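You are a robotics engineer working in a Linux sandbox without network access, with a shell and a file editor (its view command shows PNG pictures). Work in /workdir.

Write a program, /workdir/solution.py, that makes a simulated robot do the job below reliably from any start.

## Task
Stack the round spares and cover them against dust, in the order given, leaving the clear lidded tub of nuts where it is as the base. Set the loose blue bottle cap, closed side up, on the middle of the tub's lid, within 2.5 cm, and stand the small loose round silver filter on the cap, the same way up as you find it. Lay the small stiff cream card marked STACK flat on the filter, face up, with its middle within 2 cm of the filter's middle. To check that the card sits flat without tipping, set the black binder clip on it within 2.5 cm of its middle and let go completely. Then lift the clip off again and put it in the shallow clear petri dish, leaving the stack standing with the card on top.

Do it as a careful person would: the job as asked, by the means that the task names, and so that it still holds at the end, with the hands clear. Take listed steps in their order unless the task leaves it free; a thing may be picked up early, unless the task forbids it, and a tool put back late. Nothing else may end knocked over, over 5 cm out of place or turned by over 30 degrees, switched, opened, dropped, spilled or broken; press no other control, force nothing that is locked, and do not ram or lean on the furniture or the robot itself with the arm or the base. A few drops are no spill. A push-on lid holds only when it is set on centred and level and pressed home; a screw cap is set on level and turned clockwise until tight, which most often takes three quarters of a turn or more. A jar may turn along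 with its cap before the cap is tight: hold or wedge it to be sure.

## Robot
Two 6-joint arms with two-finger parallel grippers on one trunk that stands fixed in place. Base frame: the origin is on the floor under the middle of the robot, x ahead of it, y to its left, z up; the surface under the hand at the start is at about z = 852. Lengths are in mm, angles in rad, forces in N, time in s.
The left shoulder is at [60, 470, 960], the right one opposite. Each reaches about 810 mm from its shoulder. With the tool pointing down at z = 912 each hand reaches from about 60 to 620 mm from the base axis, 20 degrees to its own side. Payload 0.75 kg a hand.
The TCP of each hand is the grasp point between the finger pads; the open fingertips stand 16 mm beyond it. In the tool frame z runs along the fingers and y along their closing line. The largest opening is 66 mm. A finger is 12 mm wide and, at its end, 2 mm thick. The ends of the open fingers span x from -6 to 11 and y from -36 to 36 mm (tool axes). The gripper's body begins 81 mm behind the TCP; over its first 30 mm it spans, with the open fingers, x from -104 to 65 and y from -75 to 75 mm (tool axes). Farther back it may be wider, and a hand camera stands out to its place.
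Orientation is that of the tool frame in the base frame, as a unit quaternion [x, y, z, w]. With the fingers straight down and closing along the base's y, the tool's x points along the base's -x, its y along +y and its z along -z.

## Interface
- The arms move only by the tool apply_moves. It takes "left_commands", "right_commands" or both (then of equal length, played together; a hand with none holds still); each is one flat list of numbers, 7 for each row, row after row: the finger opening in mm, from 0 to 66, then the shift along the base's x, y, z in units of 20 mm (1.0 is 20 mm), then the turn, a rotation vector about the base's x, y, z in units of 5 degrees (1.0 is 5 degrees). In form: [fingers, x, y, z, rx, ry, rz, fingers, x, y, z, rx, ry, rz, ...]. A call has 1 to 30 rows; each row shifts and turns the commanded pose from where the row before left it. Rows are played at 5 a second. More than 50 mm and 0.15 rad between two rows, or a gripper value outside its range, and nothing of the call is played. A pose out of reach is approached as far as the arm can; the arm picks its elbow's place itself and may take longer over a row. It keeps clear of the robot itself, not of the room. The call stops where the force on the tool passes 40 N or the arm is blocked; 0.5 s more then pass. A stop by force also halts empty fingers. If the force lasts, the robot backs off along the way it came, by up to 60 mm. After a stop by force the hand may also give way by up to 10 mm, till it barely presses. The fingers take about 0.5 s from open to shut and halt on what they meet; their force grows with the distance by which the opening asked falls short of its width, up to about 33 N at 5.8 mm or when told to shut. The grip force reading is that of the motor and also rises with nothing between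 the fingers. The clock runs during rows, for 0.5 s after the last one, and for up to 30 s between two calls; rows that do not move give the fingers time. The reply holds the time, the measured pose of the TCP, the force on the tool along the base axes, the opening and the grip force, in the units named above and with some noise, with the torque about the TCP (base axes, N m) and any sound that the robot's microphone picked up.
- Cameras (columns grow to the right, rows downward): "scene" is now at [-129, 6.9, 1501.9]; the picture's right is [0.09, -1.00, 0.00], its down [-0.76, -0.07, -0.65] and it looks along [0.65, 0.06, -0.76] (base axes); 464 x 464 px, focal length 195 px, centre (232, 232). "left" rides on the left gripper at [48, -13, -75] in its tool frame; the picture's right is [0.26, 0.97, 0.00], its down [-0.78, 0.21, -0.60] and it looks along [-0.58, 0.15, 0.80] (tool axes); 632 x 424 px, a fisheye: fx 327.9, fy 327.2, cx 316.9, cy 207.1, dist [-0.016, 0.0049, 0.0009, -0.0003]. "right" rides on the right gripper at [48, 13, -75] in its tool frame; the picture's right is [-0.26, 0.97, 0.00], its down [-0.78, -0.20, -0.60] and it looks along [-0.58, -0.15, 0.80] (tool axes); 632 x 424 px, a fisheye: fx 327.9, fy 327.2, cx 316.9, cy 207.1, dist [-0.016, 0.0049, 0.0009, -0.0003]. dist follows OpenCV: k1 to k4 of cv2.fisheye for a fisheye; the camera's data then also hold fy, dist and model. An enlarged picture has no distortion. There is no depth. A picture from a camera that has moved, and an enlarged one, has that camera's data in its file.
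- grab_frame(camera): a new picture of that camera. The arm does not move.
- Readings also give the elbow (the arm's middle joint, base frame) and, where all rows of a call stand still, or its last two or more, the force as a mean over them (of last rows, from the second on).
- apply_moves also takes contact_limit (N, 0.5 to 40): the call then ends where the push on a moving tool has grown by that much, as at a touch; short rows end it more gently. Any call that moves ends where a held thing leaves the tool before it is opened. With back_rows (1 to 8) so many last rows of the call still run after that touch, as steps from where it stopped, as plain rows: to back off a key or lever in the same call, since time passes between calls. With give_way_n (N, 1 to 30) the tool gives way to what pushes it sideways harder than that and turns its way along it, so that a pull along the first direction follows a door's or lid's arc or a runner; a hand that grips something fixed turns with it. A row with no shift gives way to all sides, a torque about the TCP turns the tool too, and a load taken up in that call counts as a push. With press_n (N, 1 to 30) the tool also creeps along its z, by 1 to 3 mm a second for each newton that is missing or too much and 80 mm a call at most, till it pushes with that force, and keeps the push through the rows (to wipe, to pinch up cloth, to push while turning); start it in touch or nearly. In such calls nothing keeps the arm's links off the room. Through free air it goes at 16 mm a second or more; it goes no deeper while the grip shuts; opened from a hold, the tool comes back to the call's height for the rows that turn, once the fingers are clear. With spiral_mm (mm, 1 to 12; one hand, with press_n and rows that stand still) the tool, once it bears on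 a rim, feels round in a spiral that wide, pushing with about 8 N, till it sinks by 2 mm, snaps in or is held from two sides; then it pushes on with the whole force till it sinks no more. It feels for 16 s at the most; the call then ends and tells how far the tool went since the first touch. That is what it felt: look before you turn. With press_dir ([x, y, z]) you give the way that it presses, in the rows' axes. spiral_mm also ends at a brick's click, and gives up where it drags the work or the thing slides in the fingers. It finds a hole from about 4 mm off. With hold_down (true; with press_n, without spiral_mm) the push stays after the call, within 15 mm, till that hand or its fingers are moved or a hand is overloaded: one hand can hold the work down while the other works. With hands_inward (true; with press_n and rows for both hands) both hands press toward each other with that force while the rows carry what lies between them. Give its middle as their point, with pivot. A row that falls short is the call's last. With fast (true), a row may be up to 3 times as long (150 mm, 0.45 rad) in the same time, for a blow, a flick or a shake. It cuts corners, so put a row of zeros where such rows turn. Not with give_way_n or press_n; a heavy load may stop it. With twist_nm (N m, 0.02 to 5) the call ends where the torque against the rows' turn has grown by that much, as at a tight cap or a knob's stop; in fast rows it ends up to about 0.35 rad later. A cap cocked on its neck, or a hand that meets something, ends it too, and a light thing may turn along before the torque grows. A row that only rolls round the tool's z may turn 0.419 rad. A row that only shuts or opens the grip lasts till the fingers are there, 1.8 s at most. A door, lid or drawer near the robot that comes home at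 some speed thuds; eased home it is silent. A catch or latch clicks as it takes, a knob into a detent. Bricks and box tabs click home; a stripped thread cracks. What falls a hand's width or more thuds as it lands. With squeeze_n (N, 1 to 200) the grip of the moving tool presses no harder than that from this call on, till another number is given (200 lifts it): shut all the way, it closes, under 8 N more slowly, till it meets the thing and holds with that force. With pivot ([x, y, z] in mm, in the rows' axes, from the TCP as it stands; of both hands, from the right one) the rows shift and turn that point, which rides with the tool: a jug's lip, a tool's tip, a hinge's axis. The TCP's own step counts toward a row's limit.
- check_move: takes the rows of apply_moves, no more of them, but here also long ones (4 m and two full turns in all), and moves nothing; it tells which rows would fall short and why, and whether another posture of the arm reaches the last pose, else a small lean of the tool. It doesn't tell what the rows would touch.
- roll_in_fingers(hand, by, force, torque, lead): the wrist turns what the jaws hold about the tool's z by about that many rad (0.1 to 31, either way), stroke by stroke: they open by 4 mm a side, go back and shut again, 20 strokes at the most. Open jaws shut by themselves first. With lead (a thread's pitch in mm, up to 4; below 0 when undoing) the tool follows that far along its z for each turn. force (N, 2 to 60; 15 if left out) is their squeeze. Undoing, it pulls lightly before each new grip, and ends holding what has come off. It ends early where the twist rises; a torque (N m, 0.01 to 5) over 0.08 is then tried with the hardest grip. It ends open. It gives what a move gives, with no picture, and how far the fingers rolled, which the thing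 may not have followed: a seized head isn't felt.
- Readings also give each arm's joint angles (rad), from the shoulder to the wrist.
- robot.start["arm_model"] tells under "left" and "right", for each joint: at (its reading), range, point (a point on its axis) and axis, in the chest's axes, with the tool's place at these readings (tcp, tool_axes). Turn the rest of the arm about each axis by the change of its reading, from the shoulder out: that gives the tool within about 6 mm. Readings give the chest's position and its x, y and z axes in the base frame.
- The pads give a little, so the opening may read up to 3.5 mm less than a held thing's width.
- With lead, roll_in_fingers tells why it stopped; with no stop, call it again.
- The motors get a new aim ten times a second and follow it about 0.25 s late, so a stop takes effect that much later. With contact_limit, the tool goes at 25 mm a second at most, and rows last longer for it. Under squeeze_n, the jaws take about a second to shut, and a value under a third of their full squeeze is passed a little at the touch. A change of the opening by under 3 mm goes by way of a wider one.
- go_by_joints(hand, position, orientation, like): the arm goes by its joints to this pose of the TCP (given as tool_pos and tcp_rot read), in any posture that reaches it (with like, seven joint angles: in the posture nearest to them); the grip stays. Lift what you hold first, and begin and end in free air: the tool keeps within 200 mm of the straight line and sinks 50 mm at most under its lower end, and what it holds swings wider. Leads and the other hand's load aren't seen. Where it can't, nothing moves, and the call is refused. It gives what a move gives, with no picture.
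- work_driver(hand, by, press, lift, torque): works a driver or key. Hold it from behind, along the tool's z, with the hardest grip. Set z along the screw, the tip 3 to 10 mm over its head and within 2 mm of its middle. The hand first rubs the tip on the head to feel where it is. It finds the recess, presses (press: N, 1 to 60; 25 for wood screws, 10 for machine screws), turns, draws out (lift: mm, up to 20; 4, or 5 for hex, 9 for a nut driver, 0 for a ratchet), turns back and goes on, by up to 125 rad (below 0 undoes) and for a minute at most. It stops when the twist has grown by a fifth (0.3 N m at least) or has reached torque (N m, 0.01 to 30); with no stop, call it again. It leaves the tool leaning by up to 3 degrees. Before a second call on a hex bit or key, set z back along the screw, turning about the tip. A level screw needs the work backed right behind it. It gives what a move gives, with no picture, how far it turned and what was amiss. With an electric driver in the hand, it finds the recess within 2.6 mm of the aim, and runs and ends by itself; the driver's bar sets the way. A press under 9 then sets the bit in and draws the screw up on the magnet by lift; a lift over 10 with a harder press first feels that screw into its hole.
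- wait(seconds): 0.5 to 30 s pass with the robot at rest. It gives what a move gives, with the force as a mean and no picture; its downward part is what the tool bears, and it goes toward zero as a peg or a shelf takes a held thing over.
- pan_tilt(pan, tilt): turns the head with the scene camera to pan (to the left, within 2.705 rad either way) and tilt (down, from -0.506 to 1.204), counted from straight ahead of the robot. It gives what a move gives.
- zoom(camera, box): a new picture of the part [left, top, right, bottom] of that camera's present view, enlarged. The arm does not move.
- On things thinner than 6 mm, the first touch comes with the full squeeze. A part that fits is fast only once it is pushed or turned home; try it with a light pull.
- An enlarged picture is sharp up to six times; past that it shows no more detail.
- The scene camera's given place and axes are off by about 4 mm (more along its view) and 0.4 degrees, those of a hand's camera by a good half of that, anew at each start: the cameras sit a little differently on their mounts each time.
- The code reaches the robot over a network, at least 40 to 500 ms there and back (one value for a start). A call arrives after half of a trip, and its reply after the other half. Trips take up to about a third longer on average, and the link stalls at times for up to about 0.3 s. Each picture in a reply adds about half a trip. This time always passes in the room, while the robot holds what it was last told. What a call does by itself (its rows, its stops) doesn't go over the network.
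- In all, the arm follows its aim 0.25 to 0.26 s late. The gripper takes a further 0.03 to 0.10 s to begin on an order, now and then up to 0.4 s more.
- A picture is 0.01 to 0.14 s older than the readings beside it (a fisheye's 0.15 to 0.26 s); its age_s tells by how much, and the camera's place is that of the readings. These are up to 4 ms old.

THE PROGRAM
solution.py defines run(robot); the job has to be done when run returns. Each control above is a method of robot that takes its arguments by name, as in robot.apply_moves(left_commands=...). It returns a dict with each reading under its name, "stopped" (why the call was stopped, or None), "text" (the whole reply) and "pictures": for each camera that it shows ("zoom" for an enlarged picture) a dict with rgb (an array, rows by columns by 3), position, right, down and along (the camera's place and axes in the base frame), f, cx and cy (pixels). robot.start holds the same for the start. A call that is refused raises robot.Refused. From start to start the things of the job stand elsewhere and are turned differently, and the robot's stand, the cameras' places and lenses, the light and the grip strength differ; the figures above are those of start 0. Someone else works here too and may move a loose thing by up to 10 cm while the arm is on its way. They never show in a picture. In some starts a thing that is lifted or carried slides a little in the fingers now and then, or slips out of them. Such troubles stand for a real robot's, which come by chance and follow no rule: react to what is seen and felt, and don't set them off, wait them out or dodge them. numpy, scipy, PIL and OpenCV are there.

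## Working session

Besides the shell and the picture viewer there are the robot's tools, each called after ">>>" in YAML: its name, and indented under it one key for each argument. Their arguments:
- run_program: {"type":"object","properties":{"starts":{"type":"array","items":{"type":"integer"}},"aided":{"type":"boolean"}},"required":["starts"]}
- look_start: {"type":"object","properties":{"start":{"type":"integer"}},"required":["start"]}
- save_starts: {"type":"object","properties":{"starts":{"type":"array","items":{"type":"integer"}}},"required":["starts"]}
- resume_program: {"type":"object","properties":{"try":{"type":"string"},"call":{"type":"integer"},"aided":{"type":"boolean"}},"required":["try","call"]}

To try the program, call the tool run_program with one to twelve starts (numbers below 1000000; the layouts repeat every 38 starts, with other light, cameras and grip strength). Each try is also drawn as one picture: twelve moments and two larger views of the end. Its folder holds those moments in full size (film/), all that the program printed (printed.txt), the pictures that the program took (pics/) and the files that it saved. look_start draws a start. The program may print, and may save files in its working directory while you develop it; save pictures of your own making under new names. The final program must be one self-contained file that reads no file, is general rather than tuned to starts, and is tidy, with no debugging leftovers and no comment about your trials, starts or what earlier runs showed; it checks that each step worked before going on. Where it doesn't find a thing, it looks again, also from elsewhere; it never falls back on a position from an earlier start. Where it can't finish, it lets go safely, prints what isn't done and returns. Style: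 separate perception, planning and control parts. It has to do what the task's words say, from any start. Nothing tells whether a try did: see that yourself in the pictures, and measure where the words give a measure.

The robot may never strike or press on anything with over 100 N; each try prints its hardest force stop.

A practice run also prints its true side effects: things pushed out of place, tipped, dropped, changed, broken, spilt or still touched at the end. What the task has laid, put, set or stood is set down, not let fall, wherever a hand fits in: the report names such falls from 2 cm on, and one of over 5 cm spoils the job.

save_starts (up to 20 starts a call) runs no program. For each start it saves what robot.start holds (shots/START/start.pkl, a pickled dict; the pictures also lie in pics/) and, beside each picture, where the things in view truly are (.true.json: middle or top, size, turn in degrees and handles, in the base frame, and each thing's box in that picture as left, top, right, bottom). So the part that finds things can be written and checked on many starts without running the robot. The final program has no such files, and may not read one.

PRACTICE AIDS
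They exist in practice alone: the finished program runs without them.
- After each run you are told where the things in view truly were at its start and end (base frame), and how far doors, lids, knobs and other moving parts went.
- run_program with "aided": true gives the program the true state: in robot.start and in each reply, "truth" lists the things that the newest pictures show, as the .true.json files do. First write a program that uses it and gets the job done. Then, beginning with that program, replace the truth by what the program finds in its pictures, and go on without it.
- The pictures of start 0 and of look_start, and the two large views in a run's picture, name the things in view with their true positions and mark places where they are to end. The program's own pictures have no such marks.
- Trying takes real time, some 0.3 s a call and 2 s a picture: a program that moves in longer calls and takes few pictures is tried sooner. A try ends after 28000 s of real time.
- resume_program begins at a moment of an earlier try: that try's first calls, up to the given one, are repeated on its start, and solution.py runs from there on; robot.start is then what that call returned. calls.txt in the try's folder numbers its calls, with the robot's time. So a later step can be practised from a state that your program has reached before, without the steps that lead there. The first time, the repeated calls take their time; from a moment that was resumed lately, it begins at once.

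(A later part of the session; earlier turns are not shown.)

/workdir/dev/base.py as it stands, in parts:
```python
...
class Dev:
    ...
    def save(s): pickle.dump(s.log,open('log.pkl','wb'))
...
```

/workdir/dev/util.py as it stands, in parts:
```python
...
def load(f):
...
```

View /workdir/runs/042_start102/film.png

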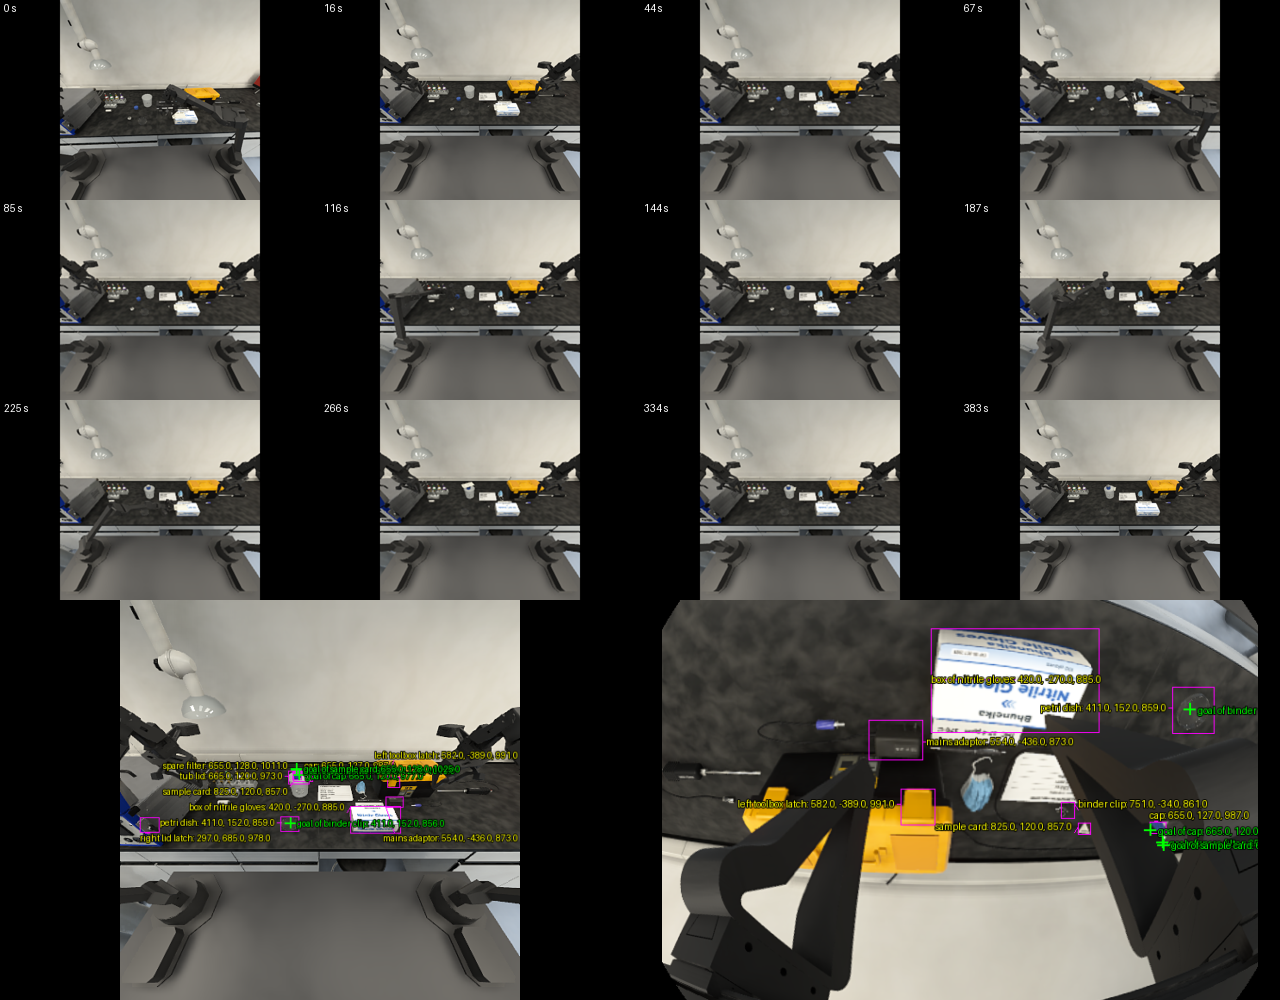

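```bash
cd /workdir; cat src/00_header.py src/90_job.py src/80_handler.py
```

```text
"""Stack a cap, a filter and a card on a tub, test the card with a binder clip, put the clip away.

Lengths are in mm, angles in rad, places in the robot's base frame.  The parts of the file:

  geometry    arm kinematics and camera models
  perception  self-calibration on the bench's pattern; finding and measuring the things
  planning    hand poses and paths that are in reach and clear of the things
  control     moving the soft-jointed arms and the fingers
  job         the steps, each checked before the next
"""
from dataclasses import dataclass, field, replace
from itertools import product
from typing import Callable, NamedTuple

import cv2
import numpy as np
from scipy.optimize import least_squares
from scipy.spatial.transform import Rotation
from scipy.stats import qmc

BENCH_Z = 852.0
UP = np.array([0.0, 0.0, 1.0])
SIDES = ("left", "right")


class Trouble(Exception):
    """A step could not be done."""


class Mishap(Trouble):
    """Something went wrong that another attempt may mend."""


class Slip(Mishap):
    """A hand has lost what it held."""

    def __init__(self, side):
        super().__init__(f"the {side} hand has lost what it held")
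        self.side = side
# ======================================================================================
# The job
# ======================================================================================


class Step(NamedTuple):
    words: str
    shape: Shape
    support: Shape
    within: float  # how far from the support's middle the thing may end
    landmark: Shape  # what the hand's camera aims by
    builds_on: int = None  # the earlier step that still has to hold


STEPS = (Step("set the cap on the tub's lid", CAP, TUB, 21.5, TUB),
         Step("stand the filter on the cap", FILTER, CAP, 8.0, CAP, 0),
         Step("lay the card on the filter", CARD, FILTER, 18.0, CAP, 1),
         Step("set the clip on the card and let go", CLIP, CARD, 20.0, CARD, 2),
         Step("put the clip in the dish", CLIP, DISH, 25.0, DISH, 2),
         Step("leave the stack standing with the card on top", CARD, FILTER, 18.0, CAP, 1))
CARRIER = "left"
ROUNDS, MISHAPS = 45, 12
DRAG = 15.0  # how far strokes on the box may take it along


class Job:
    """Works through the steps in rounds, each of which begins with a look at how things stand."""

    def __init__(self, robot):
        self.link = Link(robot)
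        self.room = Room(self.link.calibration)
        self.mover = Mover(self.link, self.room)
        self.scout = Scout(self.link, self.room, self.mover)
        self.handler = Handler(self.room, self.mover, self.scout)
        self.done = 0

    def work(self):
        self.mover.unfold()
        self.scout.survey()
        for shape in (TUB, CAP, FILTER, DISH, CARD, BOX, CLIP):
            self.scout.locate(shape)
        mishaps = 0
        for _ in range(ROUNDS):
            try:
                self._round(STEPS[self.done])
            except Mishap as mishap:
                mishaps += 1
                self._take_note(mishap)
                note('MISHAP', mishap); probe('mishap', STEPS[self.done].shape)  # dev
            if self.done == len(STEPS):
                return
            if mishaps == MISHAPS:
                break
        raise Trouble("the attempts have run out")

    def give_up(self):
        """Put down what the hands hold, and take them out of the way."""
        for side in SIDES:
            for _ in range(3):
                try:
                    self._clear(side)
                    break
                except Trouble as trouble:
                    self._take_note(trouble)

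    def _take_note(self, trouble):
        print(f"Trouble: {trouble}")
        if isinstance(trouble, Slip):
            self.handler.lose(trouble.side)

    def _clear(self, side, keep=None):
        """Park a hand, after it has put back what it holds, unless that is to be kept."""
        load = self.mover.loads[side]
        if load and load.shape is not keep:
            self.handler.put_back(side)
        self.mover.park(side)

    def _round(self, step):
        for side in SIDES:
            self._clear(side, step.shape if side == CARRIER else None)
        if not self.mover.loads[CARRIER] and self._holds(step):
            note('DONE', step.shape.name, step.support.name); probe('done', step.shape)  # dev
            offset = self.room.places[step.shape].at - self.room.top_of(step.support)
            print(f"Done: {step.words} ({norm(offset[:2]):.0f} mm off the middle)")
            self.done += 1
        elif step.builds_on is not None and not self._holds(STEPS[step.builds_on]):
            self.done = step.builds_on
        else:
            self._bring(step)

    def _holds(self, step):
        if step.support is CARD:
            self.scout.locate(CARD)
        self.scout.locate(step.shape)
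        return self.room.rests_on(step.shape, step.support, step.within)

    def _spot_on(self, support):
        """Where a thing's weight is to rest on this support."""
        if support is CARD:
            return self.room.top_of(FILTER) + CARD.height * UP
        top = self.room.top_of(support)
        if support is TUB:  # a far tub is used a little on its near side
            inward = (self.mover.planners[CARRIER].model.shoulder - top) * [1.0, 1.0, 0.0]
            return top + unit(inward) * np.clip(norm(inward) - 675.0, 0.0, 15.0)
        return top

    def _bring(self, step):
        shape, planner = step.shape, self.mover.planners[CARRIER]
        if step.support in (TUB, DISH):
            self.scout.locate(step.support)
        spot = self._spot_on(step.support)
        if not self.mover.loads[CARRIER]:
            if shape is CARD and self.room.support_of(CARD) is BOX:
                self.scout.locate(BOX)
            plan = planner.transfer(shape, spot)
            note('plan', shape.name, cost_of(plan))  # dev
            if self._prepare(shape, spot, plan):
                return
            if plan is None:
                raise Trouble(f"no hand can bring the {shape.name} to the {step.support.name}")
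            self.handler.take(CARRIER, shape, plan)
        plan = planner.place(shape, self.mover.loads[CARRIER].grip, spot, self.mover.arms[CARRIER].joints)
        note('place', shape.name, cost_of(plan))  # dev
        if plan is None:
            self.handler.put_back(CARRIER)
            raise Mishap(f"the {shape.name} could not be set on the {step.support.name} as it was held")
        self.handler.set_down(CARRIER, plan.pose, step.landmark)

    def _prepare(self, shape, spot, plan):
        """Make the job easier where this plan, or the clip's after it, is awkward; tells if anything was moved."""
        planner = self.mover.planners[CARRIER]
        if shape is not CARD:
            return cost_of(plan) > DEAR and self._relay(shape, planner, spot, cost_of(plan))
        if cost_of(plan) > DEAR and self._slide_card(spot, cost_of(plan)):
            return True
        return plan is not None and self._free_clip(spot, {CARD: planner.place(CARD, plan.grip, spot).pose})

    def _free_clip(self, spot, changes):
        """Bring the clip to a better place now, if it would be hemmed in after these changes to the room."""
        self.scout.locate(CLIP)
        later = self.room.supposing(changes)
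        taker = Planner(later, CARRIER)
        cost = cost_of(taker.transfer(CLIP, spot))
        if self.room.support_of(CLIP) or cost < DEAR:
            return False
        cost = min(cost, *(cost_of(Planner(later, side).relay(CLIP, taker, spot)) for side in SIDES))
        note('clip later', cost)  # dev
        return cost > DEAR and self._relay(CLIP, taker, spot, cost)

    def _relay(self, shape, taker, spot, cost):
        """Bring a thing to a bare spot, if the way over it costs less than `cost`; tells if it was moved."""
        plans = {side: planner.relay(shape, taker, spot) for side, planner in self.mover.planners.items()}
        side = min(SIDES, key=lambda side: cost_of(plans[side]))
        note('relay', side, cost_of(plans[side]), plans[side] and plans[side].pose.at)  # dev
        if cost_of(plans[side]) >= cost:
            return False
        self.handler.take(side, shape, self.mover.planners[side].pick(shape, plans[side].grip))
        self.handler.set_down(side, plans[side].pose)
        return True

    def _slide_card(self, spot, cost):
        """The same for the card: one stroke towards a place where it juts out from the box and can be pinched."""
        card, box = self.room.places[CARD], self.room.places[BOX]
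        if self.room.support_of(CARD) is not BOX:
            return False
        goals = [(cost_of(Planner(self.room.supposing({CARD: goal}), CARRIER).transfer(CARD, spot))
                  + 1.0 + norm(goal.at - card.at) / 100.0, goal) for goal in jutting_poses(card, box)]
        note('slide', [(round(c, 1), (g.at - card.at).round()) for c, g in goals])  # dev
        for _, goal in sorted((pair for pair in goals if pair[0] < cost), key=lambda pair: pair[0]):
            start, end = card_stroke(card, box, goal)
            plans = {side: planner.stroke(start, end) for side, planner in self.mover.planners.items()}
            side = min(SIDES, key=lambda side: cost_of(plans[side]))
            if plans[side] is None:
                continue
            if not self._free_clip(spot, {CARD: level_pose(spot), BOX: box.shifted(DRAG * unit(end - start))}):
                self.handler.stroke(side, plans[side].pose, end - start)
                self.mover.park(side)
                self.scout.find(CARD)
                self.scout.find(BOX)
                probe('slid', CARD); note(true(self, BOX))  # dev
            return True
        return False


def run(robot):
    job = Job(robot)
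    spy(job)  # dev
    try:
        job.work()
        print("The stack stands with the card on top, and the clip is in the dish.")
    except Exception as trouble:  # whatever it is, the hands must not be left holding anything
        print(f"Stopped: {trouble}")
        import traceback; note('TROUBLE', traceback.format_exc())  # dev
        job.give_up()
        for step in STEPS[job.done:]:
            print(f"Not done: {step.words}")
    finally:  # dev
        finish(job)  # dev
# ======================================================================================
# Handling the things
# ======================================================================================

SQUEEZE = {CAP: 10.0, FILTER: 8.0, CARD: 20.0, CLIP: 200.0}  # N; a round thing would shoot out of a hard grip
WIDTH = {CAP: (42.0, 52.0), FILTER: (32.0, 42.0), CARD: (-5.0, 5.0), CLIP: (22.5, 28.0)}  # as read, when held well
HOVER = {CAP: 9.0, FILTER: 9.0, CARD: 12.0, CLIP: 9.0}  # the height of the last look before it is set down
PRECISION = {CAP: 2.5, FILTER: 1.5, CARD: 1.2, CLIP: 1.2}


class Handler:
    """Takes things, sets them down and slides the card, watching how each goes."""

    def __init__(self, room, mover, scout):
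        self.room, self.mover, self.scout = room, mover, scout

    def take(self, side, shape, plan):
        arm, grip = self.mover.arms[side], plan.grip
        self.room.failed_grips.append(grip)  # till it has worked
        pose = self._reach_for(side, shape, plan) @ grip.yielding
        hand = pose.inverse() @ arm.pose
        arm.fingers(0.0, 6 if shape is CARD else 1, squeeze_n=SQUEEZE[shape])
        note('width', arm.width)  # dev
        if arm.width < WIDTH[shape][0]:
            self.scout.doubt(shape)
            raise Mishap(f"the fingers missed the {shape.name}")
        if arm.width > WIDTH[shape][1]:
            self.scout.screened.discard(shape)
            raise Mishap(f"the fingers did not close squarely on the {shape.name}")
        centred = hand @ Pose(np.array([0.0, hand.inward(grip.hand.at)[1], 0.0]))
        self.mover.loads[side] = Load(shape, Grip(centred, grip.opening), pose)
        del self.room.places[shape], self.mover.exits[side]
        arm.ease(raised(arm.pose, 8.0), PINCH)
        arm.straight(backed_off(arm.pose, 20.0).shifted(20.0 * UP), 10.0)
        probe('lifted', shape)  # dev
        self._check_load(side)
        self.room.failed_grips.pop()

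    def set_down(self, side, pose, landmark=None):
        """Set the load down in this pose, as seen beside a landmark that is close to it."""
        arm, (shape, grip, _) = self.mover.arms[side], self.mover.loads[side]
        offset, balance = np.zeros(3), balance_point(shape)
        self.mover.travel(side, place_poses(shape, pose, grip)[0])
        if landmark:
            mark = self.room.places[landmark]
            offset = self.scout.confirm(side, landmark, mark).at - mark.at
        grip = self._check_load(side, offset)
        miss = arm.settle(raised(pose.shifted(offset) @ grip.hand, HOVER[shape]), grip.hand.inward(balance),
                          PRECISION[shape])
        note('settle', miss)  # dev
        if landmark:
            offset = (self.scout.remeasure(side, landmark, mark.shifted(offset)) or mark.shifted(offset)).at - mark.at
        grip = self._check_load(side, offset)
        target = raised(pose.shifted(offset) @ grip.hand, -0.7)
        arm.ease(target, grip.hand.inward(balance))
        note('eased', arm.pose.outward(grip.hand.inward(balance)) - target.outward(grip.hand.inward(balance)))  # dev
        probe('down', shape)  # dev
        reached, opening = arm.pose @ grip.hand.inverse(), release_opening(shape, pose, grip)
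        self.mover.loads[side], self.mover.exits[side] = None, (opening, place_poses(shape, reached, grip)[2])
        self.scout.record(shape, resting(shape, self.room.landing(shape, pose.outward(balance)), reached.yaw))
        arm.fingers(opening)

    def put_back(self, side):
        self.set_down(side, self.mover.loads[side].origin)

    def lose(self, side):
        """Take note that the load is gone, and where to look for it."""
        load, self.mover.loads[side] = self.mover.loads[side], None
        if load:
            self.scout.last_seen[load.shape] = np.r_[self.mover.arms[side].pose.at[:2], self.room.bench]

    def stroke(self, side, hand, shift):
        """Touch down with the shut fingers in this pose, and slide them along with a light pressure."""
        arm = self.mover.arms[side]
        arm.fingers(0.0, squeeze_n=SQUEEZE[CARD])
        self.mover.travel(side, raised(hand, 30.0))
        arm.settle(raised(hand, 11.0), TIP, 2.5)
        self.mover.exits[side] = 0.0, raised(hand, 30.0)
        if not arm.touch_down(TIP, hand.outward(TIP)[2] - 8.0):
            raise Mishap("the fingers did not meet the top of the box")
        note('pressed', side, arm.pose.outward(TIP) - hand.outward(TIP), shift)  # dev
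        arm.follow(sweep_path(arm.model, arm.joints, shift - 1.7 * UP), 2.5)
        note('dragged', arm.pose.outward(TIP) - hand.outward(TIP))  # dev
        self.mover.exits[side] = 0.0, raised(arm.pose, 30.0)

    def _reach_for(self, side, shape, plan):
        """Bring the open fingers round a thing; gives its pose as last seen."""
        arm, grip = self.mover.arms[side], plan.grip
        camera = "scene" if shape is CARD else side
        if arm.opening != grip.opening:
            arm.fingers(grip.opening)
        self.mover.travel(side, pick_poses(shape, plan.pose, grip)[0])
        pose = self.scout.confirm(camera, shape, plan.pose)
        outside, ready, _ = pick_poses(shape, pose, grip)
        self.mover.exits[side] = grip.opening, outside
        arm.straight(ready, 14.0)
        miss = arm.settle(ready, PINCH)
        note('settle', miss)  # dev
        if camera == side:
            pose = self.scout.confirm(camera, shape, pose)
        hand = pick_poses(shape, pose, grip)[2]
        arm.ease(hand, PINCH)
        note('eased', arm.pose.outward(PINCH) - hand.outward(PINCH))  # dev
        if shape is CLIP:  # it is so low that the tips have to touch down beside it
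            arm.settle(hand, PINCH, 1.5, tries=2)
            arm.ease(raised(arm.pose, -2.0), PINCH)
            note('dipped', arm.pose.outward(PINCH) - hand.outward(PINCH))  # dev
        return pose

    def _check_load(self, side, offset=0.0):
        """Make sure that the load is still in the fingers; gives the grip as it is now."""
        load = self.mover.loads[side]
        hand = self.scout.grip_seen(side, offset)
        if self.mover.arms[side].width < WIDTH[load.shape][0] - 8.0 or (load.shape is CARD and hand is None):
            raise Slip(side)
        hand = hand or load.grip.hand
        if load.shape is CLIP:  # the tips cannot have got below the surface that it was taken from
            hand = hand.shifted(max(0.0, -0.5 - hand.outward(TIP)[2]) * UP)
        self.mover.loads[side] = load._replace(grip=load.grip._replace(hand=hand))
        return self.mover.loads[side].grip
```

```bash
cd /workdir; cat src/60_control.py
```

```text
# ======================================================================================
# Control
# ======================================================================================


def friction_band(model, joints):
    """Middle and half width of the range by which each joint's aim can lead it while it rests."""
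    elbow, wrist, tool = model.chain(joints)
    outward = unit(np.r_[(wrist - model.shoulder)[:2], 0.0])
    levers = (np.array([elbow, wrist, tool.at]) - model.shoulder) @ outward / 1000.0
    load = levers @ [11.0, 13.0, 4.6]
    middle = [0.0, -0.0023 * load, -0.006, 0.0, 0.0, 0.0]
    half = [0.002, 0.010 + 0.0008 * abs(load), 0.008, 0.003, 0.004, 0.003]
    return np.array(middle), np.array(half)


class Link:
    """The robot, its latest readings and its cameras."""

    def __init__(self, robot):
        self.robot = robot
        self.readings = robot.start
        self.calibration = Calibration({
            side: self._tool(side).inverse() @ self._pose(robot.start["pictures"][side]) for side in SIDES})
        self._wide = {name: self._view(name, picture) for name, picture in robot.start["pictures"].items()}

    def call(self, control, **arguments):
        try:
            reply = getattr(self.robot, control)(**arguments)
        except self.robot.Refused as refusal:
            raise Trouble(f"{control} was refused: {refusal}") from refusal
        if "left_tool_pos" in reply:
            self.readings = reply
        return reply

    def motors(self, side, tool=None):
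        coarse = np.delete(self.readings[f"{side}_joint angles"], 2)
        return NOMINAL[side].sharpened(coarse, tool or self._tool(side))

    def joints(self, side):
        return self.motors(side) + self.calibration.offsets(side)

    def width(self, side):
        return self.readings[f"{side}_grip_width"]

    def picture(self, camera):
        """A full picture, placed by the readings alone."""
        picture = self.call("grab_frame", camera=camera)["pictures"][camera]
        self._wide[camera] = self._view(camera, picture)
        return self._wide[camera]

    def enlarged(self, camera, middle, half):
        """An enlarged square of the camera's view, placed by the readings alone."""
        size = self._wide[camera].size
        half = min(max(half, size[0] / 12), size.min() / 2)
        middle = np.clip(middle, half, size - half)
        box = [float(edge) for edge in np.r_[middle - half, middle + half]]
        return self._view(camera, self.call("zoom", camera=camera, box=box)["pictures"]["zoom"])

    def outlook(self, camera):
        """What the camera covers now, without taking a picture."""
        motors = None if camera == "scene" else self.motors(camera)
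        return self.calibration.corrected(replace(self._wide[camera], motors=motors))

    def close_up(self, camera, points):
        """A calibrated, enlarged picture that holds these points."""
        pixels = self.outlook(camera).project(points)
        low, high = pixels.min(0), pixels.max(0)
        view = self.calibration.corrected(self.enlarged(camera, (low + high) / 2, (high - low).max() / 2))
        if camera != "scene":
            return view
        arms = [arm_parts(self.calibration.kinematics(side), self.joints(side), self.width(side)) for side in SIDES]
        return view.behind(sum(arms, []), 0.006)

    def _tool(self, side):
        return Pose(np.array(self.readings[f"{side}_tool_pos"]),
                    Rotation.from_quat(self.readings[f"{side}_tcp_rot"]).as_matrix())

    @staticmethod
    def _pose(picture):
        axes = np.array([picture["right"], picture["down"], picture["along"]]).T
        return Pose(np.array(picture["position"]), Rotation.from_matrix(axes).as_matrix())

    def _view(self, camera, picture):
        view = View(camera, picture["rgb"], self._pose(picture),
                    np.array([picture["f"], picture.get("fy", picture["f"])]),
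                    np.array([picture["cx"], picture["cy"]]) - 0.5,
                    picture["dist"] if picture.get("model") == "fisheye" else None)
        if camera == "scene":
            return view
        tool = view.pose @ self.calibration.mounts[camera].inverse()
        return replace(view, motors=self.motors(camera, tool), opening=self.width(camera))


class Arm:
    """One arm.  Poses and joints are the calibrated ones; friction is made up for joint by joint."""

    def __init__(self, link, side):
        self.link, self.side = link, side
        self.opening = OPEN
        self._forget_aim()

    @property
    def model(self):
        return self.link.calibration.kinematics(self.side)

    @property
    def joints(self):
        return self.link.joints(self.side)

    @property
    def pose(self):
        return self.model.forward(self.joints)

    @property
    def width(self):
        return self.link.width(self.side)

    def follow(self, path, pace=30.0, **options):
        """Go through these joint vectors, by about `pace` mm a row, easing in and out."""
        knots = np.array([self.joints, *path])
        poses = [self.model.forward(joints) for joints in knots]
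        changes = np.array([a.change_to(b) for a, b in zip(poses, poses[1:])])
        lengths = np.maximum(norm(changes[:, :3]), 330.0 * np.abs(np.diff(knots, axis=0)).max(1))
        lengths = np.r_[0.0, np.cumsum(np.maximum(lengths, 330.0 * norm(changes[:, 3:])) + 1e-6)]
        rows = int(np.ceil(1.3 * lengths[-1] / pace))
        time = np.arange(1, rows + 1) / rows
        along = lengths[-1] * (time - 0.3 * np.sin(2 * np.pi * time) / (2 * np.pi))
        self._drive(np.array([np.interp(along, lengths, column) for column in knots.T]).T, **options)

    def straight(self, target, pace=20.0, **options):
        path = straight_path(self.model, self.joints, target)
        if path is None:
            raise Mishap(f"the {self.side} hand cannot go straight to {target.at.round()}")
        self.follow(path, pace, **options)

    def swing(self, joints):
        """Go to a posture through free air, also where the wrist has to flip."""
        aim = joints - self.link.calibration.offsets(self.side)
        pose = NOMINAL[self.side].forward(aim)
        reply = self.link.call("go_by_joints", hand=self.side, position=pose.at.tolist(),
                               orientation=Rotation.from_matrix(pose.axes).as_quat().tolist(),
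                               like=np.insert(aim, 2, 0.0).tolist())
        self._check(reply)
        middle, half = friction_band(self.model, joints)
        self._aim = aim
        self._lead = np.clip((joints - self.joints - middle) / half, -1.0, 1.0)

    def settle(self, target, point=(0.0, 0.0, 0.0), tolerance=1.5, lean=0.035, tries=7):
        """Bring a point of the hand to where `target` has it, with as few of the stiff joints as will do."""
        def is_there(joints, share=1.0):
            miss = miss_of(self.model.forward(joints), target, point)
            return norm(miss[:3]) < share * tolerance and norm(miss[3:]) < share * lean

        for _ in range(tries):
            if is_there(self.joints):
                break
            goals = (light_posture(self.model, self.joints, target, point, free) for free in (LIGHT_JOINTS, BUT_ELBOW))
            exact = self.model.nearest_posture(target, self.joints)
            goal = next((goal for goal in goals if is_there(goal, 0.9)), exact)
            if goal is None:
                raise Mishap(f"{target.at.round()} is out of the {self.side} hand's reach")
            self.follow([goal], pace=8.0)
        return norm(miss_of(self.pose, target, point)[:3])

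    def ease(self, target, point):
        """The last few millimetres, in one slow move: by the light joints alone where they can do it."""
        goal = light_posture(self.model, self.joints, target, point)
        miss = miss_of(self.model.forward(goal), target, point)
        if abs(miss[2]) > 0.6 or norm(miss[3:]) > 0.06:
            self.straight(target, 3.0)
        else:
            self.follow([goal], pace=4.0)

    def touch_down(self, point, lowest):
        """Lower a point of the hand in small steps; tells if something held it up above the height `lowest`."""
        start, heights = self.pose, [self.pose.outward(point)[2]]
        while heights[-1] > lowest:
            self.ease(raised(start, heights[-1] - heights[0] - 2.0), point)
            heights.append(self.pose.outward(point)[2])
            if len(heights) > 2 and heights[-3] - heights[-1] < 1.3:
                return True
        return False

    def fingers(self, opening, rows=1, **options):
        """Open or shut the fingers evenly over so many rows."""
        openings = np.linspace(self.opening, opening, rows + 1)[1:]
        self._play([self._aim] * (rows + 2), [*openings, opening, opening], **options)

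    def _drive(self, path, **options):
        """Play one row for each joint vector, with each moving joint's aim ahead by its friction."""
        start = self.joints
        middle, half = friction_band(self.model, start)
        bias = self._aim - start - middle - self._lead * half
        moving = np.abs(np.r_[[start], path] - start).max(0) > 0.0008
        aims, lead, last = [], self._lead, start
        for joints in path:
            lead = np.where(np.abs(joints - last) > 1e-5, np.sign(joints - last), lead) * moving
            middle, half = friction_band(self.model, joints)
            aims.append(joints + bias + middle + lead * half)
            last = joints
        aims += [aims[-1]] * 2
        self._play(aims, [self.opening] * len(aims), **options)
        self._lead = np.clip((self._aim - bias - self.joints - middle) / half, -1.0, 1.0)

    def _play(self, aims, openings, **options):
        rows, pose = [], NOMINAL[self.side].forward(self._aim)
        for aim, opening in zip(aims, openings):
            change = pose.change_to(NOMINAL[self.side].forward(aim))
            parts = int(np.ceil(max(norm(change[:3]) / 48.0, norm(change[3:]) / 0.145, 1e-9)))
            rows += [np.r_[opening, change[:3] / 20.0 / parts, np.degrees(change[3:]) / 5.0 / parts]] * parts
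            pose = pose.nudged(change)
        self._aim, self.opening = aims[-1], openings[-1]
        for batch in np.array_split(np.array(rows), int(np.ceil(len(rows) / 30))):
            self._check(self.link.call("apply_moves", **{f"{self.side}_commands": batch.ravel().tolist()},
                                       **options))

    def _check(self, reply):
        if reply["stopped"]:
            self._forget_aim()
            if "left the tool" in reply["stopped"]:
                raise Slip(self.side)
            raise Mishap(f"the {self.side} arm was stopped: {reply['stopped']}")

    def _forget_aim(self):
        self._aim, self._lead = self.link.motors(self.side), np.zeros(6)


PARKED = {"left": ((280, 380, 1220), (-22, 15, 0)), "right": ((280, -380, 1220), (22, 15, 0))}


def hand_pose(at, degrees):
    """The hand at this place, with this heading, tilt and roll."""
    return Pose(np.array(at, float), hand_axes(*np.radians(degrees)))


class Mover:
    """Both arms, what they hold, and their ways through the room."""

    def __init__(self, link, room):
        self.arms = {side: Arm(link, side) for side in SIDES}
        self.planners = {side: Planner(room, side) for side in SIDES}
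        self.loads = dict.fromkeys(SIDES)
        self.exits = {}  # for a hand that is close by a thing: the opening and the pose that it has to take first

    def unfold(self):
        """Park the arms before anything is known: each leans back from what is in front of it, and then turns."""
        for side, arm in self.arms.items():
            parked = self.planners[side].posture(hand_pose(*PARKED[side]))
            back = arm.joints - [0.0, 0.25, 0.0, 0.0, 0.0, 0.0]
            arm.follow([back], 20.0)
            arm.follow([np.r_[parked[0], back[1:]]], 40.0)
            arm.swing(parked)

    def fly(self, side, hand):
        """The shortest way to a pose, from high up to high up."""
        arm = self.arms[side]
        arm.follow([arm.model.nearest_posture(hand, arm.joints)], 40.0)

    def travel(self, side, hand):
        """A way to a pose that keeps clear of the things."""
        arm, planner, load = self.arms[side], self.planners[side], self.loads[side]
        if side in self.exits:
            opening, outside = self.exits.pop(side)
            if arm.width < opening - 4.0:
                arm.fingers(opening)
            arm.straight(outside, 7.0)
        goal = planner.posture(hand)
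        if goal is None:
            raise Mishap(f"{hand.at.round()} is out of the {side} hand's reach")
        if np.abs(goal - arm.joints).max() < 0.06:
            return
        for stops in ([arm.joints, goal], [arm.joints, planner.posture(hand_pose(*PARKED[side])), goal]):
            legs = [planner.route(start, end, arm.width, load) for start, end in zip(stops, stops[1:])]
            if all(legs):
                return arm.follow(sum(legs, []), 32.0 if load else 44.0)
        raise Trouble(f"there is no clear way for the {side} arm")

    def park(self, side):
        self.travel(side, hand_pose(*PARKED[side]))
```

```bash
cd /workdir; sed -n 160,232p runs/042_start102/calls.txt | cut -c1-150; ls runs/042_start102/pics | grep png | tail -50 | tr '\n' ' '
```

```text
160 302.9 s zoom
161 303.2 s zoom
162 305.9 s apply_moves
163 307.2 s apply_moves
164 307.3 s zoom
165 307.6 s zoom
166 310.5 s apply_moves
167 312.4 s apply_moves
168 316.8 s apply_moves
169 322.2 s apply_moves
170 322.4 s zoom
171 322.7 s zoom
172 323.3 s zoom
173 323.6 s zoom
174 323.8 s zoom
175 324.0 s zoom
176 324.2 s zoom
177 324.4 s zoom
178 324.5 s zoom
179 324.7 s zoom
180 324.9 s zoom
181 325.1 s zoom
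182 328.4 s zoom
183 328.7 s zoom
184 329.0 s zoom
185 329.3 s zoom
186 329.5 s zoom
187 329.7 s zoom
188 329.9 s zoom
189 330.1 s zoom
190 330.2 s zoom
191 330.4 s zoom
192 330.6 s zoom
193 330.8 s zoom
194 334.1 s zoom
195 334.4 s zoom
196 334.8 s zoom
197 338.6 s apply_moves
198 338.7 s zoom
199 338.9 s zoom
200 339.1 s zoom
201 339.3 s zoom
202 343.1 s apply_moves
203 347.7 s apply_moves
204 347.9 s zoom
205 348.1 s zoom
206 348.3 s zoom
207 348.5 s zoom
208 352.6 s apply_moves
209 356.8 s apply_moves
210 356.9 s zoom
211 357.1 s zoom
212 357.2 s zoom
213 357.4 s zoom
214 360.8 s apply_moves
215 363.8 s apply_moves
216 363.9 s zoom
217 364.1 s zoom
218 364.3 s zoom
219 364.5 s zoom
220 367.2 s apply_moves
221 371.0 s apply_moves
222 371.1 s zoom
223 371.3 s zoom
224 371.5 s zoom
225 371.7 s zoom
226 375.1 s apply_moves
227 379.0 s apply_moves
228 379.1 s zoom
229 379.4 s zoom
230 379.5 s zoom
231 379.7 s zoom
232 383.3 s apply_moves
203_zoom.png 204_zoom.png 205_zoom.png 206_zoom.png 207_zoom.png 208_zoom.png 209_zoom.png 210_zoom.png 211_zoom.png 212_zoom.png 213_zoom.png 214_zoom.png 215_zoom.png 216_zoom.png 217_zoom.png 218_zoom.png 219_zoom.png 220_zoom.png 221_zoom.png 222_zoom.png 223_zoom.png 224_zoom.png 225_zoom.png 226_zoom.png 228_zoom.png 229_zoom.png 231_zoom.png 232_zoom.png 233_zoom.png 234_zoom.png 237_zoom.png 238_zoom.png 239_zoom.png 240_zoom.png 244_zoom.png 245_zoom.png 246_zoom.png 247_zoom.png 250_zoom.png 251_zoom.png 252_zoom.png 253_zoom.png 256_zoom.png 257_zoom.png 259_zoom.png 260_zoom.png 263_zoom.png 264_zoom.png 265_zoom.png 266_zoom.png 
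```

```bash
cd /workdir; sed -n 140,170p runs/042_start102/calls.txt | cut -c1-60 | tr '\n' ';'; echo; python3 - <<'E'
import glob,json,os
for f in sorted(glob.glob('runs/042_start102/pics/1[5-9]*.json')):
    j=json.load(open(f)); print(os.path.basename(f),[round(v) for v in j['position']],end=' | ')
E
```

```text
140 265.7 s zoom;141 265.9 s zoom;142 266.2 s zoom;143 266.4 s zoom;144 270.1 s apply_moves;145 276.0 s apply_moves;146 276.1 s zoom;147 279.3 s apply_moves;148 280.7 s apply_moves;149 282.0 s apply_moves;150 282.1 s zoom;151 285.7 s apply_moves;152 288.2 s apply_moves;153 289.8 s apply_moves;154 291.2 s apply_moves;155 292.7 s apply_moves;156 294.9 s apply_moves;157 296.9 s apply_moves;158 297.1 s zoom;159 302.8 s apply_moves;160 302.9 s zoom;161 303.2 s zoom;162 305.9 s apply_moves;163 307.2 s apply_moves;164 307.3 s zoom;165 307.6 s zoom;166 310.5 s apply_moves;167 312.4 s apply_moves;168 316.8 s apply_moves;169 322.2 s apply_moves;170 322.4 s zoom;
153_zoom.json [-123, 0, 1511] | 156_zoom.json [618, 268, 1026] | 157_zoom.json [-123, 0, 1511] | 160_zoom.json [618, 268, 1017] | 161_zoom.json [-123, 0, 1511] | 169_zoom.json [-123, 0, 1511] | 170_zoom.json [-123, 0, 1511] | 171_zoom.json [-123, 0, 1511] | 172_zoom.json [-123, 0, 1511] | 175_zoom.json [394, -35, 926] | 180_zoom.json [429, -59, 891] | 189_zoom.json [410, -41, 922] | 191_zoom.json [589, 154, 1066] | 192_zoom.json [589, 154, 1066] | 195_zoom.json [578, 161, 1058] | 196_zoom.json [578, 161, 1058] | 
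```

```bash
cd /workdir; cat src/50_planning.py
```

```text
# ======================================================================================
# Planning
# ======================================================================================

STAND_OFF = 55.0  # how far behind its grip the hand stops for a look
RISE = 14.0  # the last part of the way down, which the wrist does alone
AMPLE = 30.0  # clearance beyond which more is worth nothing
DEAR = 6.0  # the cost of a plan beyond which the thing is first brought to a better place
TILTS = np.radians([5.0, 15.0, 25.0, 35.0, 42.0, 47.0, 51.0, 54.0, 57.0])
LEANS = (0.0, 0.04, 0.08)  # by which a thing may be set down askew, for the sake of the arm's reach
HEADINGS = np.radians(np.arange(-180.0, 180.0, 7.5))
LIFTS = np.array([[0.0, -lift, lift * fold, 0.0, 0.0, 0.0]
                  for lift in (0.1, 0.2, 0.3, 0.45, 0.6, 0.8) for fold in (0.0, 0.6, 1.0)])
LIGHT_JOINTS = [0, 3, 4, 5]  # those with little friction
BUT_ELBOW = [0, 1, 3, 4, 5]
BALANCE = {CLIP: np.array([-4.0, 0.0, 0.0])}  # the point of the underside that the weight rests on


class Room:
    """What is known to be where."""

    def __init__(self, calibration, places=(), failed_grips=()):
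        self.calibration = calibration
        self.places, self.failed_grips = dict(places), list(failed_grips)

    def supposing(self, changes):
        return Room(self.calibration, {**self.places, **changes}, self.failed_grips)

    @property
    def bench(self):
        return self.calibration.bench

    def top_of(self, shape):
        """The middle of the surface on which another thing can rest."""
        return self.places[shape].at + (shape.wall or shape.height) * UP

    def support_of(self, shape, at=None):
        """The highest thing under this one, as it stands or if it were `at` a place; None for the bench."""
        at = self.places[shape].at if at is None else at
        rises = {other: at - self.top_of(other) for other in self.places if other is not shape}
        under = [other for other, rise in rises.items() if rise[2] > -4.5 and norm(rise[:2]) < other.radius]
        return min(under, key=lambda other: rises[other][2], default=None)

    def rests_on(self, shape, support, within):
        return (self.support_of(shape) is support
                and norm((self.places[shape].at - self.top_of(support)) * [1.0, 1.0, within / 4.5]) < within)

    def landing(self, shape, at):
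        """The spot on which a thing comes to rest if it is let go at this place."""
        support = self.support_of(shape, at)
        return np.r_[at[:2], self.top_of(support)[2] if support else self.bench]

    def free_spots(self, shape):
        """Bare spots of the bench with room for this thing and the fingers."""
        spots = self.calibration.bare_spots()
        others = [other.distance(pose.inward(spots)) for other, pose in self.places.items() if other is not shape]
        return spots[np.min(others, axis=0) > shape.radius + 25.0]

    def distance(self, points, without=None):
        """How far each point is from the bench and the things."""
        things = [shape.distance(pose.inward(points)) for shape, pose in self.places.items() if shape is not without]
        return np.min([points[:, 2] - self.bench, *things], axis=0)

    def clearances(self, model, joints, opening, without=None):
        """The room that is left round the fingers, whose tips may touch down, and round the rest of the arm."""
        elbow, wrist, hand = model.chain(joints)
        fingers = self.distance(np.vstack(finger_parts(hand.shifted(4.0 * UP), opening)), without)
        palm = self.distance(hand.outward(np.vstack(PALM)))
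        forearm = self.distance(np.linspace(wrist, elbow, 8)) - ARM_RADIUS
        return fingers.min(), min(palm.min(), forearm.min())


class Grip(NamedTuple):
    """A way to hold a thing."""
    hand: Pose  # in the thing's frame
    opening: float  # of the fingers before they shut
    cost: float = 0.0
    yielding: Pose = Pose(np.zeros(3))  # how the thing moves as the fingers shut


class Plan(NamedTuple):
    cost: float
    grip: Grip
    pose: Pose  # of the thing


class Load(NamedTuple):
    """A thing in the fingers."""
    shape: Shape
    grip: Grip
    origin: Pose  # its pose when the fingers had shut


def pinching(point, axes):
    """The hand's pose with its fingertips on this point."""
    return Pose(np.array(point, float) - axes @ PINCH, axes)


def turning(centre, turn):
    return Pose(centre) @ Pose(np.zeros(3), turn_by(turn)) @ Pose(-centre)


def tilt_cost(tilt):
    return min(12.0 * (tilt - np.radians(42.0)) ** 2, 1.2)


def round_grips(height, opening):
    return [Grip(pinching((0.0, 0.0, height), hand_axes(0.0, tilt)), opening, tilt_cost(tilt)) for tilt in TILTS]


def clip_grips():
    """Across the body near its spine, with the tips right down; a clip that lies askew is turned square."""
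    grips = []
    for (heading, x), tilt, swerve in product(((0.0, -0.5), (np.pi, -8.5)), TILTS, np.linspace(-0.68, 0.68, 9)):
        axes = hand_axes(heading, tilt)
        point = np.array([x, 0.0, 0.5 + (axes @ (PINCH - TIP))[2]])
        cost = tilt_cost(tilt) + 7.0 * abs(swerve)
        grips.append(Grip(pinching(point, axes), 40.0, cost, turning(point, swerve * UP)))
    return grips


def card_grips():
    """Flat on an edge that juts out; the lower finger lifts that edge as the fingers shut."""
    grips = []
    for inward, lift, aside, swerve in product(spokes(4), (20.0, 28.0, 36.0, 44.0), (0.0, -16.0, 16.0),
                                               np.radians(np.arange(-45.0, 46.0, 7.5))):
        half, sideways = np.abs(inward[:2]) @ CARD.half, np.cross(UP, inward)
        axes = hand_axes(bearing(inward) + swerve, np.pi / 2, np.pi / 2)
        cost = swerve ** 2 + lift / 40.0 + abs(aside) / 20.0
        grips.append(Grip(pinching((11.0 - half) * inward + aside * sideways, axes), OPEN, cost,
                          turning(half * inward, sideways * lift / half / 2)))
    return grips


GRIPS = {CAP: round_grips(13.0, OPEN), FILTER: round_grips(9.0, 58.0), CARD: card_grips(), CLIP: clip_grips()}


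def raised(hand, rise):
    """The hand with its fingertips so much higher: turned about the wrist, unless it points steeply down."""
    along = hand.axes[:, 2]
    tilt = np.arccos(-along[2])
    if tilt < 0.55:
        return hand.shifted(rise * UP)
    turn = turn_by(unit(np.cross(along, UP)) * (np.arccos(-along[2] - rise / WRIST_TO_TCP) - tilt))
    return Pose(hand.at + WRIST_TO_TCP * (turn @ along - along), turn @ hand.axes)


def backed_off(hand, distance):
    return hand.shifted(-distance * hand.axes[:, 2])


def pick_poses(shape, pose, grip):
    """The hand at its first look, just before it is there, and there."""
    hand = pose @ grip.yielding @ grip.hand
    if shape is CARD:
        lower_tip = hand.outward([PINCH + [0.0, side * grip.opening / 2, 0.0] for side in (-1.0, 1.0)])[:, 2].min()
        ready = hand.shifted(min(0.0, pose.at[2] - 16.0 - lower_tip) * UP)
        return ready.shifted(-35.0 * unit(hand.axes[:, 2] * [1.0, 1.0, 0.0])), ready, hand
    ready = raised(hand, RISE)
    return backed_off(ready, STAND_OFF), ready, hand


def place_poses(shape, pose, grip):
    """The hand above the place, at it, and drawn back from it."""
    hand = pose @ grip.hand
    return raised(hand, 30.0), hand, backed_off(hand, 45.0) if shape is CARD else raised(hand, 45.0)


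def release_opening(shape, pose, grip):
    return 24.0 if shape is CARD and pose.lean < 0.05 else grip.opening


def balance_point(shape):
    return BALANCE.get(shape, np.zeros(3))


def resting(shape, spot, yaw):
    """The pose of a thing that stands with its weight on this spot."""
    return level_pose(spot, yaw) @ Pose(-balance_point(shape))


def leaning(shape, pose, grip, lean):
    """The thing tipped on its edge, such that the fingers that hold it point less steeply down."""
    axis = unit(np.cross((pose @ grip.hand).axes[:, 2], UP))
    return pose.nudged(lean * np.r_[0.7 * shape.radius * UP, axis])


def extent(shape, pose, direction, start=np.zeros(3)):
    """How far it is in this direction from `start` (in an oblong thing's frame) to the thing's edge."""
    direction = (direction @ pose.axes)[:2]
    return np.min((shape.half - np.sign(direction) * start[:2]) / np.maximum(np.abs(direction), 1e-6))


def jutting_poses(card, box, overhang=26.0):
    """The card slid straight to each side of the box, till its nearest edge juts out."""
    for direction in spokes(4) @ box.axes.T:
        reach = extent(CARD, card, direction)
        yield card.shifted((extent(BOX, box, direction, box.inward(card.at)) + min(overhang, 0.55 * reach) - reach)
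                           * direction)


def card_stroke(card, box, goal):
    """Start and end of a fingertip's stroke that takes the card towards `goal`.

    It starts on the box and pushes the card's rear edge; where there is no room for that, it draws on the card."""
    direction, middle = unit(goal.at - card.at), box.inward(card.at)
    reach, room = extent(CARD, card, direction), extent(BOX, box, -direction, middle) - 12.0
    if room < reach + 7.0:
        start = card.at - min(room, reach - 8.0) * direction
        return start, start + min(90.0, room + reach - 12.0) * direction
    behind = min(room, reach + 13.0)
    start = card.at - behind * direction
    return start, start + (behind - reach - 2.0 + min(norm(goal.at - card.at), 50.0)) * direction


def joint_margin(motors):
    return np.min(np.ptp(JOINT_RANGE, axis=1) / 2 - np.abs(motors - JOINT_RANGE.mean(1)))


def straight_path(model, joints, target):
    """Joint vectors along the straight line to a pose, or None where the arm cannot follow it."""
    start = model.forward(joints)
    change = start.change_to(target)
    steps = int(np.ceil(max(norm(change[:3]) / 15.0, norm(change[3:]) / 0.06, 1e-9)))
    path = [joints]
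    for step in range(1, steps + 1):
        joints = model.nearest_posture(start.nudged(change * step / steps), joints)
        if joints is None or np.abs(joints - path[-1]).max() > 0.5:
            return None
        path.append(joints)
    return path[1:]


def miss_of(pose, target, point):
    """The shift of a point of the hand, and the turn, that are lacking."""
    return np.r_[target.outward(point) - pose.outward(point), pose.change_to(target)[3:]]


def light_posture(model, joints, target, point, free=LIGHT_JOINTS, height_weight=3.0):
    """The posture that comes nearest to `target` if only the `free` joints move."""
    joints, weight = joints.copy(), np.array([1.0, 1.0, height_weight, 25.0, 25.0, 25.0])
    for _ in range(3):
        pose, slope = model.forward(joints), model.jacobian(joints)
        slope[:3] += np.cross(slope[3:].T, pose.axes @ point).T
        slope = np.vstack([weight[:, None] * slope[:, free], 3.0 * np.eye(len(free))])
        miss = np.r_[weight * miss_of(pose, target, point), np.zeros(len(free))]
        joints[free] += np.linalg.lstsq(slope, miss, rcond=None)[0]
    return joints


def sweep_path(model, joints, shift, steps=10):
    """Joint vectors that slide the fingertips sideways by the light joints alone, which hold their height well."""
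    start, path = model.forward(joints), [joints]
    for step in range(1, steps + 1):
        path.append(light_posture(model, path[-1], start.shifted(shift * step / steps), TIP, height_weight=30.0))
    return path[1:]


def cheapest(plans):
    return min((plan for plan in plans if np.isfinite(plan.cost)), key=lambda plan: plan.cost, default=None)


def cost_of(plan):
    return plan.cost if plan else np.inf


class Planner:
    """Chooses grips and routes for one arm."""

    def __init__(self, room, side):
        self.room, self.side = room, side

    @property
    def model(self):
        return self.room.calibration.kinematics(self.side)

    def posture(self, hand):
        """The joints for this pose, short of their stops, a stretched elbow and a straight wrist; else None."""
        for joints in self.model.postures(hand, -0.1):
            motors = joints - self.room.calibration.offsets(self.side)
            if motors[2] > 0.38 and motors[4] > 0.15 and joint_margin(motors) > 0.07:
                return joints
        return None

    def pick(self, shape, grip):
        """The best way to take a thing with this grip, or None."""
        pose = self.room.places[shape]
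        poses = [pose] if shape.symmetry else [level_pose(pose.at, heading) for heading in HEADINGS]
        return cheapest(Plan(self._pick_cost(shape, pose, grip), grip, pose) for pose in poses)

    def place(self, shape, grip, spot, start=None):
        """The best way to set a thing down with its weight on this spot (from the posture `start`), or None."""
        def cost(pose):
            own = self._place_cost(shape, pose, grip) + 10.0 * pose.lean
            if start is None or own == np.inf:
                return own
            return own + 0.1 * np.abs(self.posture(pose @ grip.hand) - start).sum()

        poses = [leaning(shape, resting(shape, spot, heading), grip, lean)
                 for heading, lean in product(HEADINGS, (0.0,) if shape is CARD else LEANS)]
        return cheapest(Plan(cost(pose), grip, pose) for pose in poses)

    def transfer(self, shape, spot):
        """The best way to take a thing such that it can be set down on this spot, or None."""
        return cheapest(pick._replace(cost=pick.cost + cost_of(self.place(shape, pick.grip, spot)))
                        for pick in self._picks(shape)[:20])

    def relay(self, shape, taker, goal):
        """How to bring a thing to a bare spot from which `taker` can carry it to `goal`, or None."""
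        picks, plans = self._picks(shape)[:4], []
        square = [grip for grip in GRIPS[shape] if np.allclose(grip.yielding.axes, np.eye(3))]
        onward = [plan for plan in (taker.place(shape, grip, goal) for grip in square) if plan]
        spots = self.room.free_spots(shape)
        spots = spots[np.argsort(norm(spots - self.room.places[shape].at))] if picks and onward else []
        for spot, swerve, flip in product(spots, (-0.5, 0.0, 0.5), (0.0, np.pi)):
            pose = level_pose(spot, bearing(spot - taker.model.shoulder) + swerve + flip)
            plan = cheapest(Plan(pick.cost + self._place_cost(shape, pose, pick.grip), pick.grip, pose)
                            for pick in picks)
            if plan:
                cost = min(taker._pick_cost(shape, pose, other.grip) + other.cost for other in onward)
                if cost < cheapest(onward).cost + 3.5:
                    plans.append(plan._replace(cost=plan.cost + cost))
            if len(plans) == 12:
                break
        return cheapest(plans)

    def stroke(self, start, end):
        """The best pose of the shut fingers to touch down at `start` and slide sideways to `end`, or None."""
        def cost(hand):
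            joints = self.posture(hand)
            if joints is None:
                return np.inf
            last = self.model.forward(sweep_path(self.model, joints, end - start, 2)[-1])
            if norm(last.outward(TIP) - end) > 5.0:
                return np.inf
            corners = [raised(pose, rise) for rise in (30.0, 0.0) for pose in (hand, last)]
            return self._cost(corners, 0.0, CARD) + 3.0 * norm(hand.change_to(last)[3:])

        plans = []
        for side, swerve, tilt in product((-0.5, 0.5), np.linspace(-0.5, 0.5, 9), TILTS[3:7]):
            axes = hand_axes(bearing(end - start) + side * np.pi + swerve, tilt)
            hand = Pose(start - axes @ TIP, axes)
            plans.append(Plan(cost(hand) + tilt_cost(tilt) + 6.0 * swerve ** 2, None, hand))
        return cheapest(plans)

    def route(self, start, goal, opening, load=None):
        """Joint vectors that lead to `goal` over everything, as low as is safe; None if there is no such way."""
        def clearance(joints):
            rooms = self.room.clearances(self.model, joints, opening)
            if load:
                pose = self.model.forward(joints) @ load.grip.hand.inverse()
                rooms += (self.room.distance(pose.outward(load.shape.edges[:, :3])).min(),)
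            return min(rooms)

        def leg(first, last):
            return list(np.linspace(first, last, int(np.abs(last - first).max() / 0.04) + 2)[1:])

        def is_clear(path):
            for joints in path:
                at = self.model.forward(joints).at
                needed = min(AMPLE, *(min(share * room, room - 3.0) + widening * norm(at - end) for end, room in ends))
                if joints[1] < JOINT_RANGE[1, 0] + 0.1 or clearance(joints) < needed:
                    return False
            return True

        ends = [(self.model.forward(joints).at, min(clearance(joints), AMPLE + 3.0)) for joints in (start, goal)]
        for share, widening in ((1.0, 0.15), (0.8, 0.08), (0.6, 0.04), (0.35, 0.0)):
            ups, downs = ([lift for lift in LIFTS if is_clear(leg(end, end + lift))] for end in (start, goal))
            for up, down in sorted(product(ups, downs), key=lambda pair: norm(pair[0]) + norm(pair[1])):
                if is_clear(leg(start + up, goal + down)):
                    return leg(start, start + up) + leg(start + up, goal + down) + leg(goal + down, goal)
        return None

    def _picks(self, shape):
        return sorted(filter(None, (self.pick(shape, grip) for grip in GRIPS[shape])), key=cost_of)

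    def _pick_cost(self, shape, pose, grip):
        failures = sum(other is grip for other in self.room.failed_grips)
        return grip.cost + failures + self._cost(pick_poses(shape, pose, grip), grip.opening, shape)

    def _place_cost(self, shape, pose, grip):
        return self._cost(place_poses(shape, pose, grip), release_opening(shape, pose, grip), shape)

    def _cost(self, hands, opening, shape):
        """How awkward and how tight it is to go through these poses; it rises steeply towards the limits."""
        postures = []
        for hand in hands:
            postures.append(self.posture(hand))
            if postures[-1] is None or np.abs(postures[-1] - postures[0]).max() > 1.2:
                return np.inf
        fingers, arm = np.min([self.room.clearances(self.model, joints, opening, shape) for joints in postures], axis=0)
        if fingers < 1.0 or arm < 5.0:
            return np.inf
        return (max(map(self._awkwardness, postures)) + 3.0 / fingers
                + 4.0 * (1.0 - min(arm, AMPLE) / AMPLE) ** 2 + 0.4 * max(0.0, 10.0 - arm))

    def _awkwardness(self, joints):
        hand, motors = self.model.forward(joints), joints - self.room.calibration.offsets(self.side)
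        aside = np.cross(unit((hand.at - self.model.shoulder) * [1.0, 1.0, 0.0]), hand.axes[:, 2])[2]
        shortfalls = np.array([0.95 - motors[2], 0.8 - motors[2], 0.6 - motors[4], 0.25 - motors[4],
                               np.abs(motors[[3, 5]]).max() - 2.2, 0.15 - joint_margin(motors)])
        return 2.0 * aside ** 2 + np.maximum(shortfalls, 0.0) @ [2.0, 10.0, 3.0, 20.0, 1.0, 20.0]
```

```bash
cd /workdir; ls runs/042_start102/pics | grep png | sed -n '100,135p' | tr '\n' ' '; python3 - <<'E'
from PIL import Image
import glob
names=['175','180','189','191','192','195','196','201','202','203','204','205']
ims=[]
for n in names:
    f=glob.glob(f'runs/042_start102/pics/{n}_*.png')
    if f: ims.append(Image.open(f[0]).convert('RGB').resize((380,380)))
W=Image.new('RGB',(380*4,380*3))
for i,im in enumerate(ims): W.paste(im,(380*(i%4),380*(i//4)))
W.save('view/a.png')
E
```

```text
223_zoom.png 224_zoom.png 225_zoom.png 226_zoom.png 228_zoom.png 229_zoom.png 231_zoom.png 232_zoom.png 233_zoom.png 234_zoom.png 237_zoom.png 238_zoom.png 239_zoom.png 240_zoom.png 244_zoom.png 245_zoom.png 246_zoom.png 247_zoom.png 250_zoom.png 251_zoom.png 252_zoom.png 253_zoom.png 256_zoom.png 257_zoom.png 259_zoom.png 260_zoom.png 263_zoom.png 264_zoom.png 265_zoom.png 266_zoom.png 
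```

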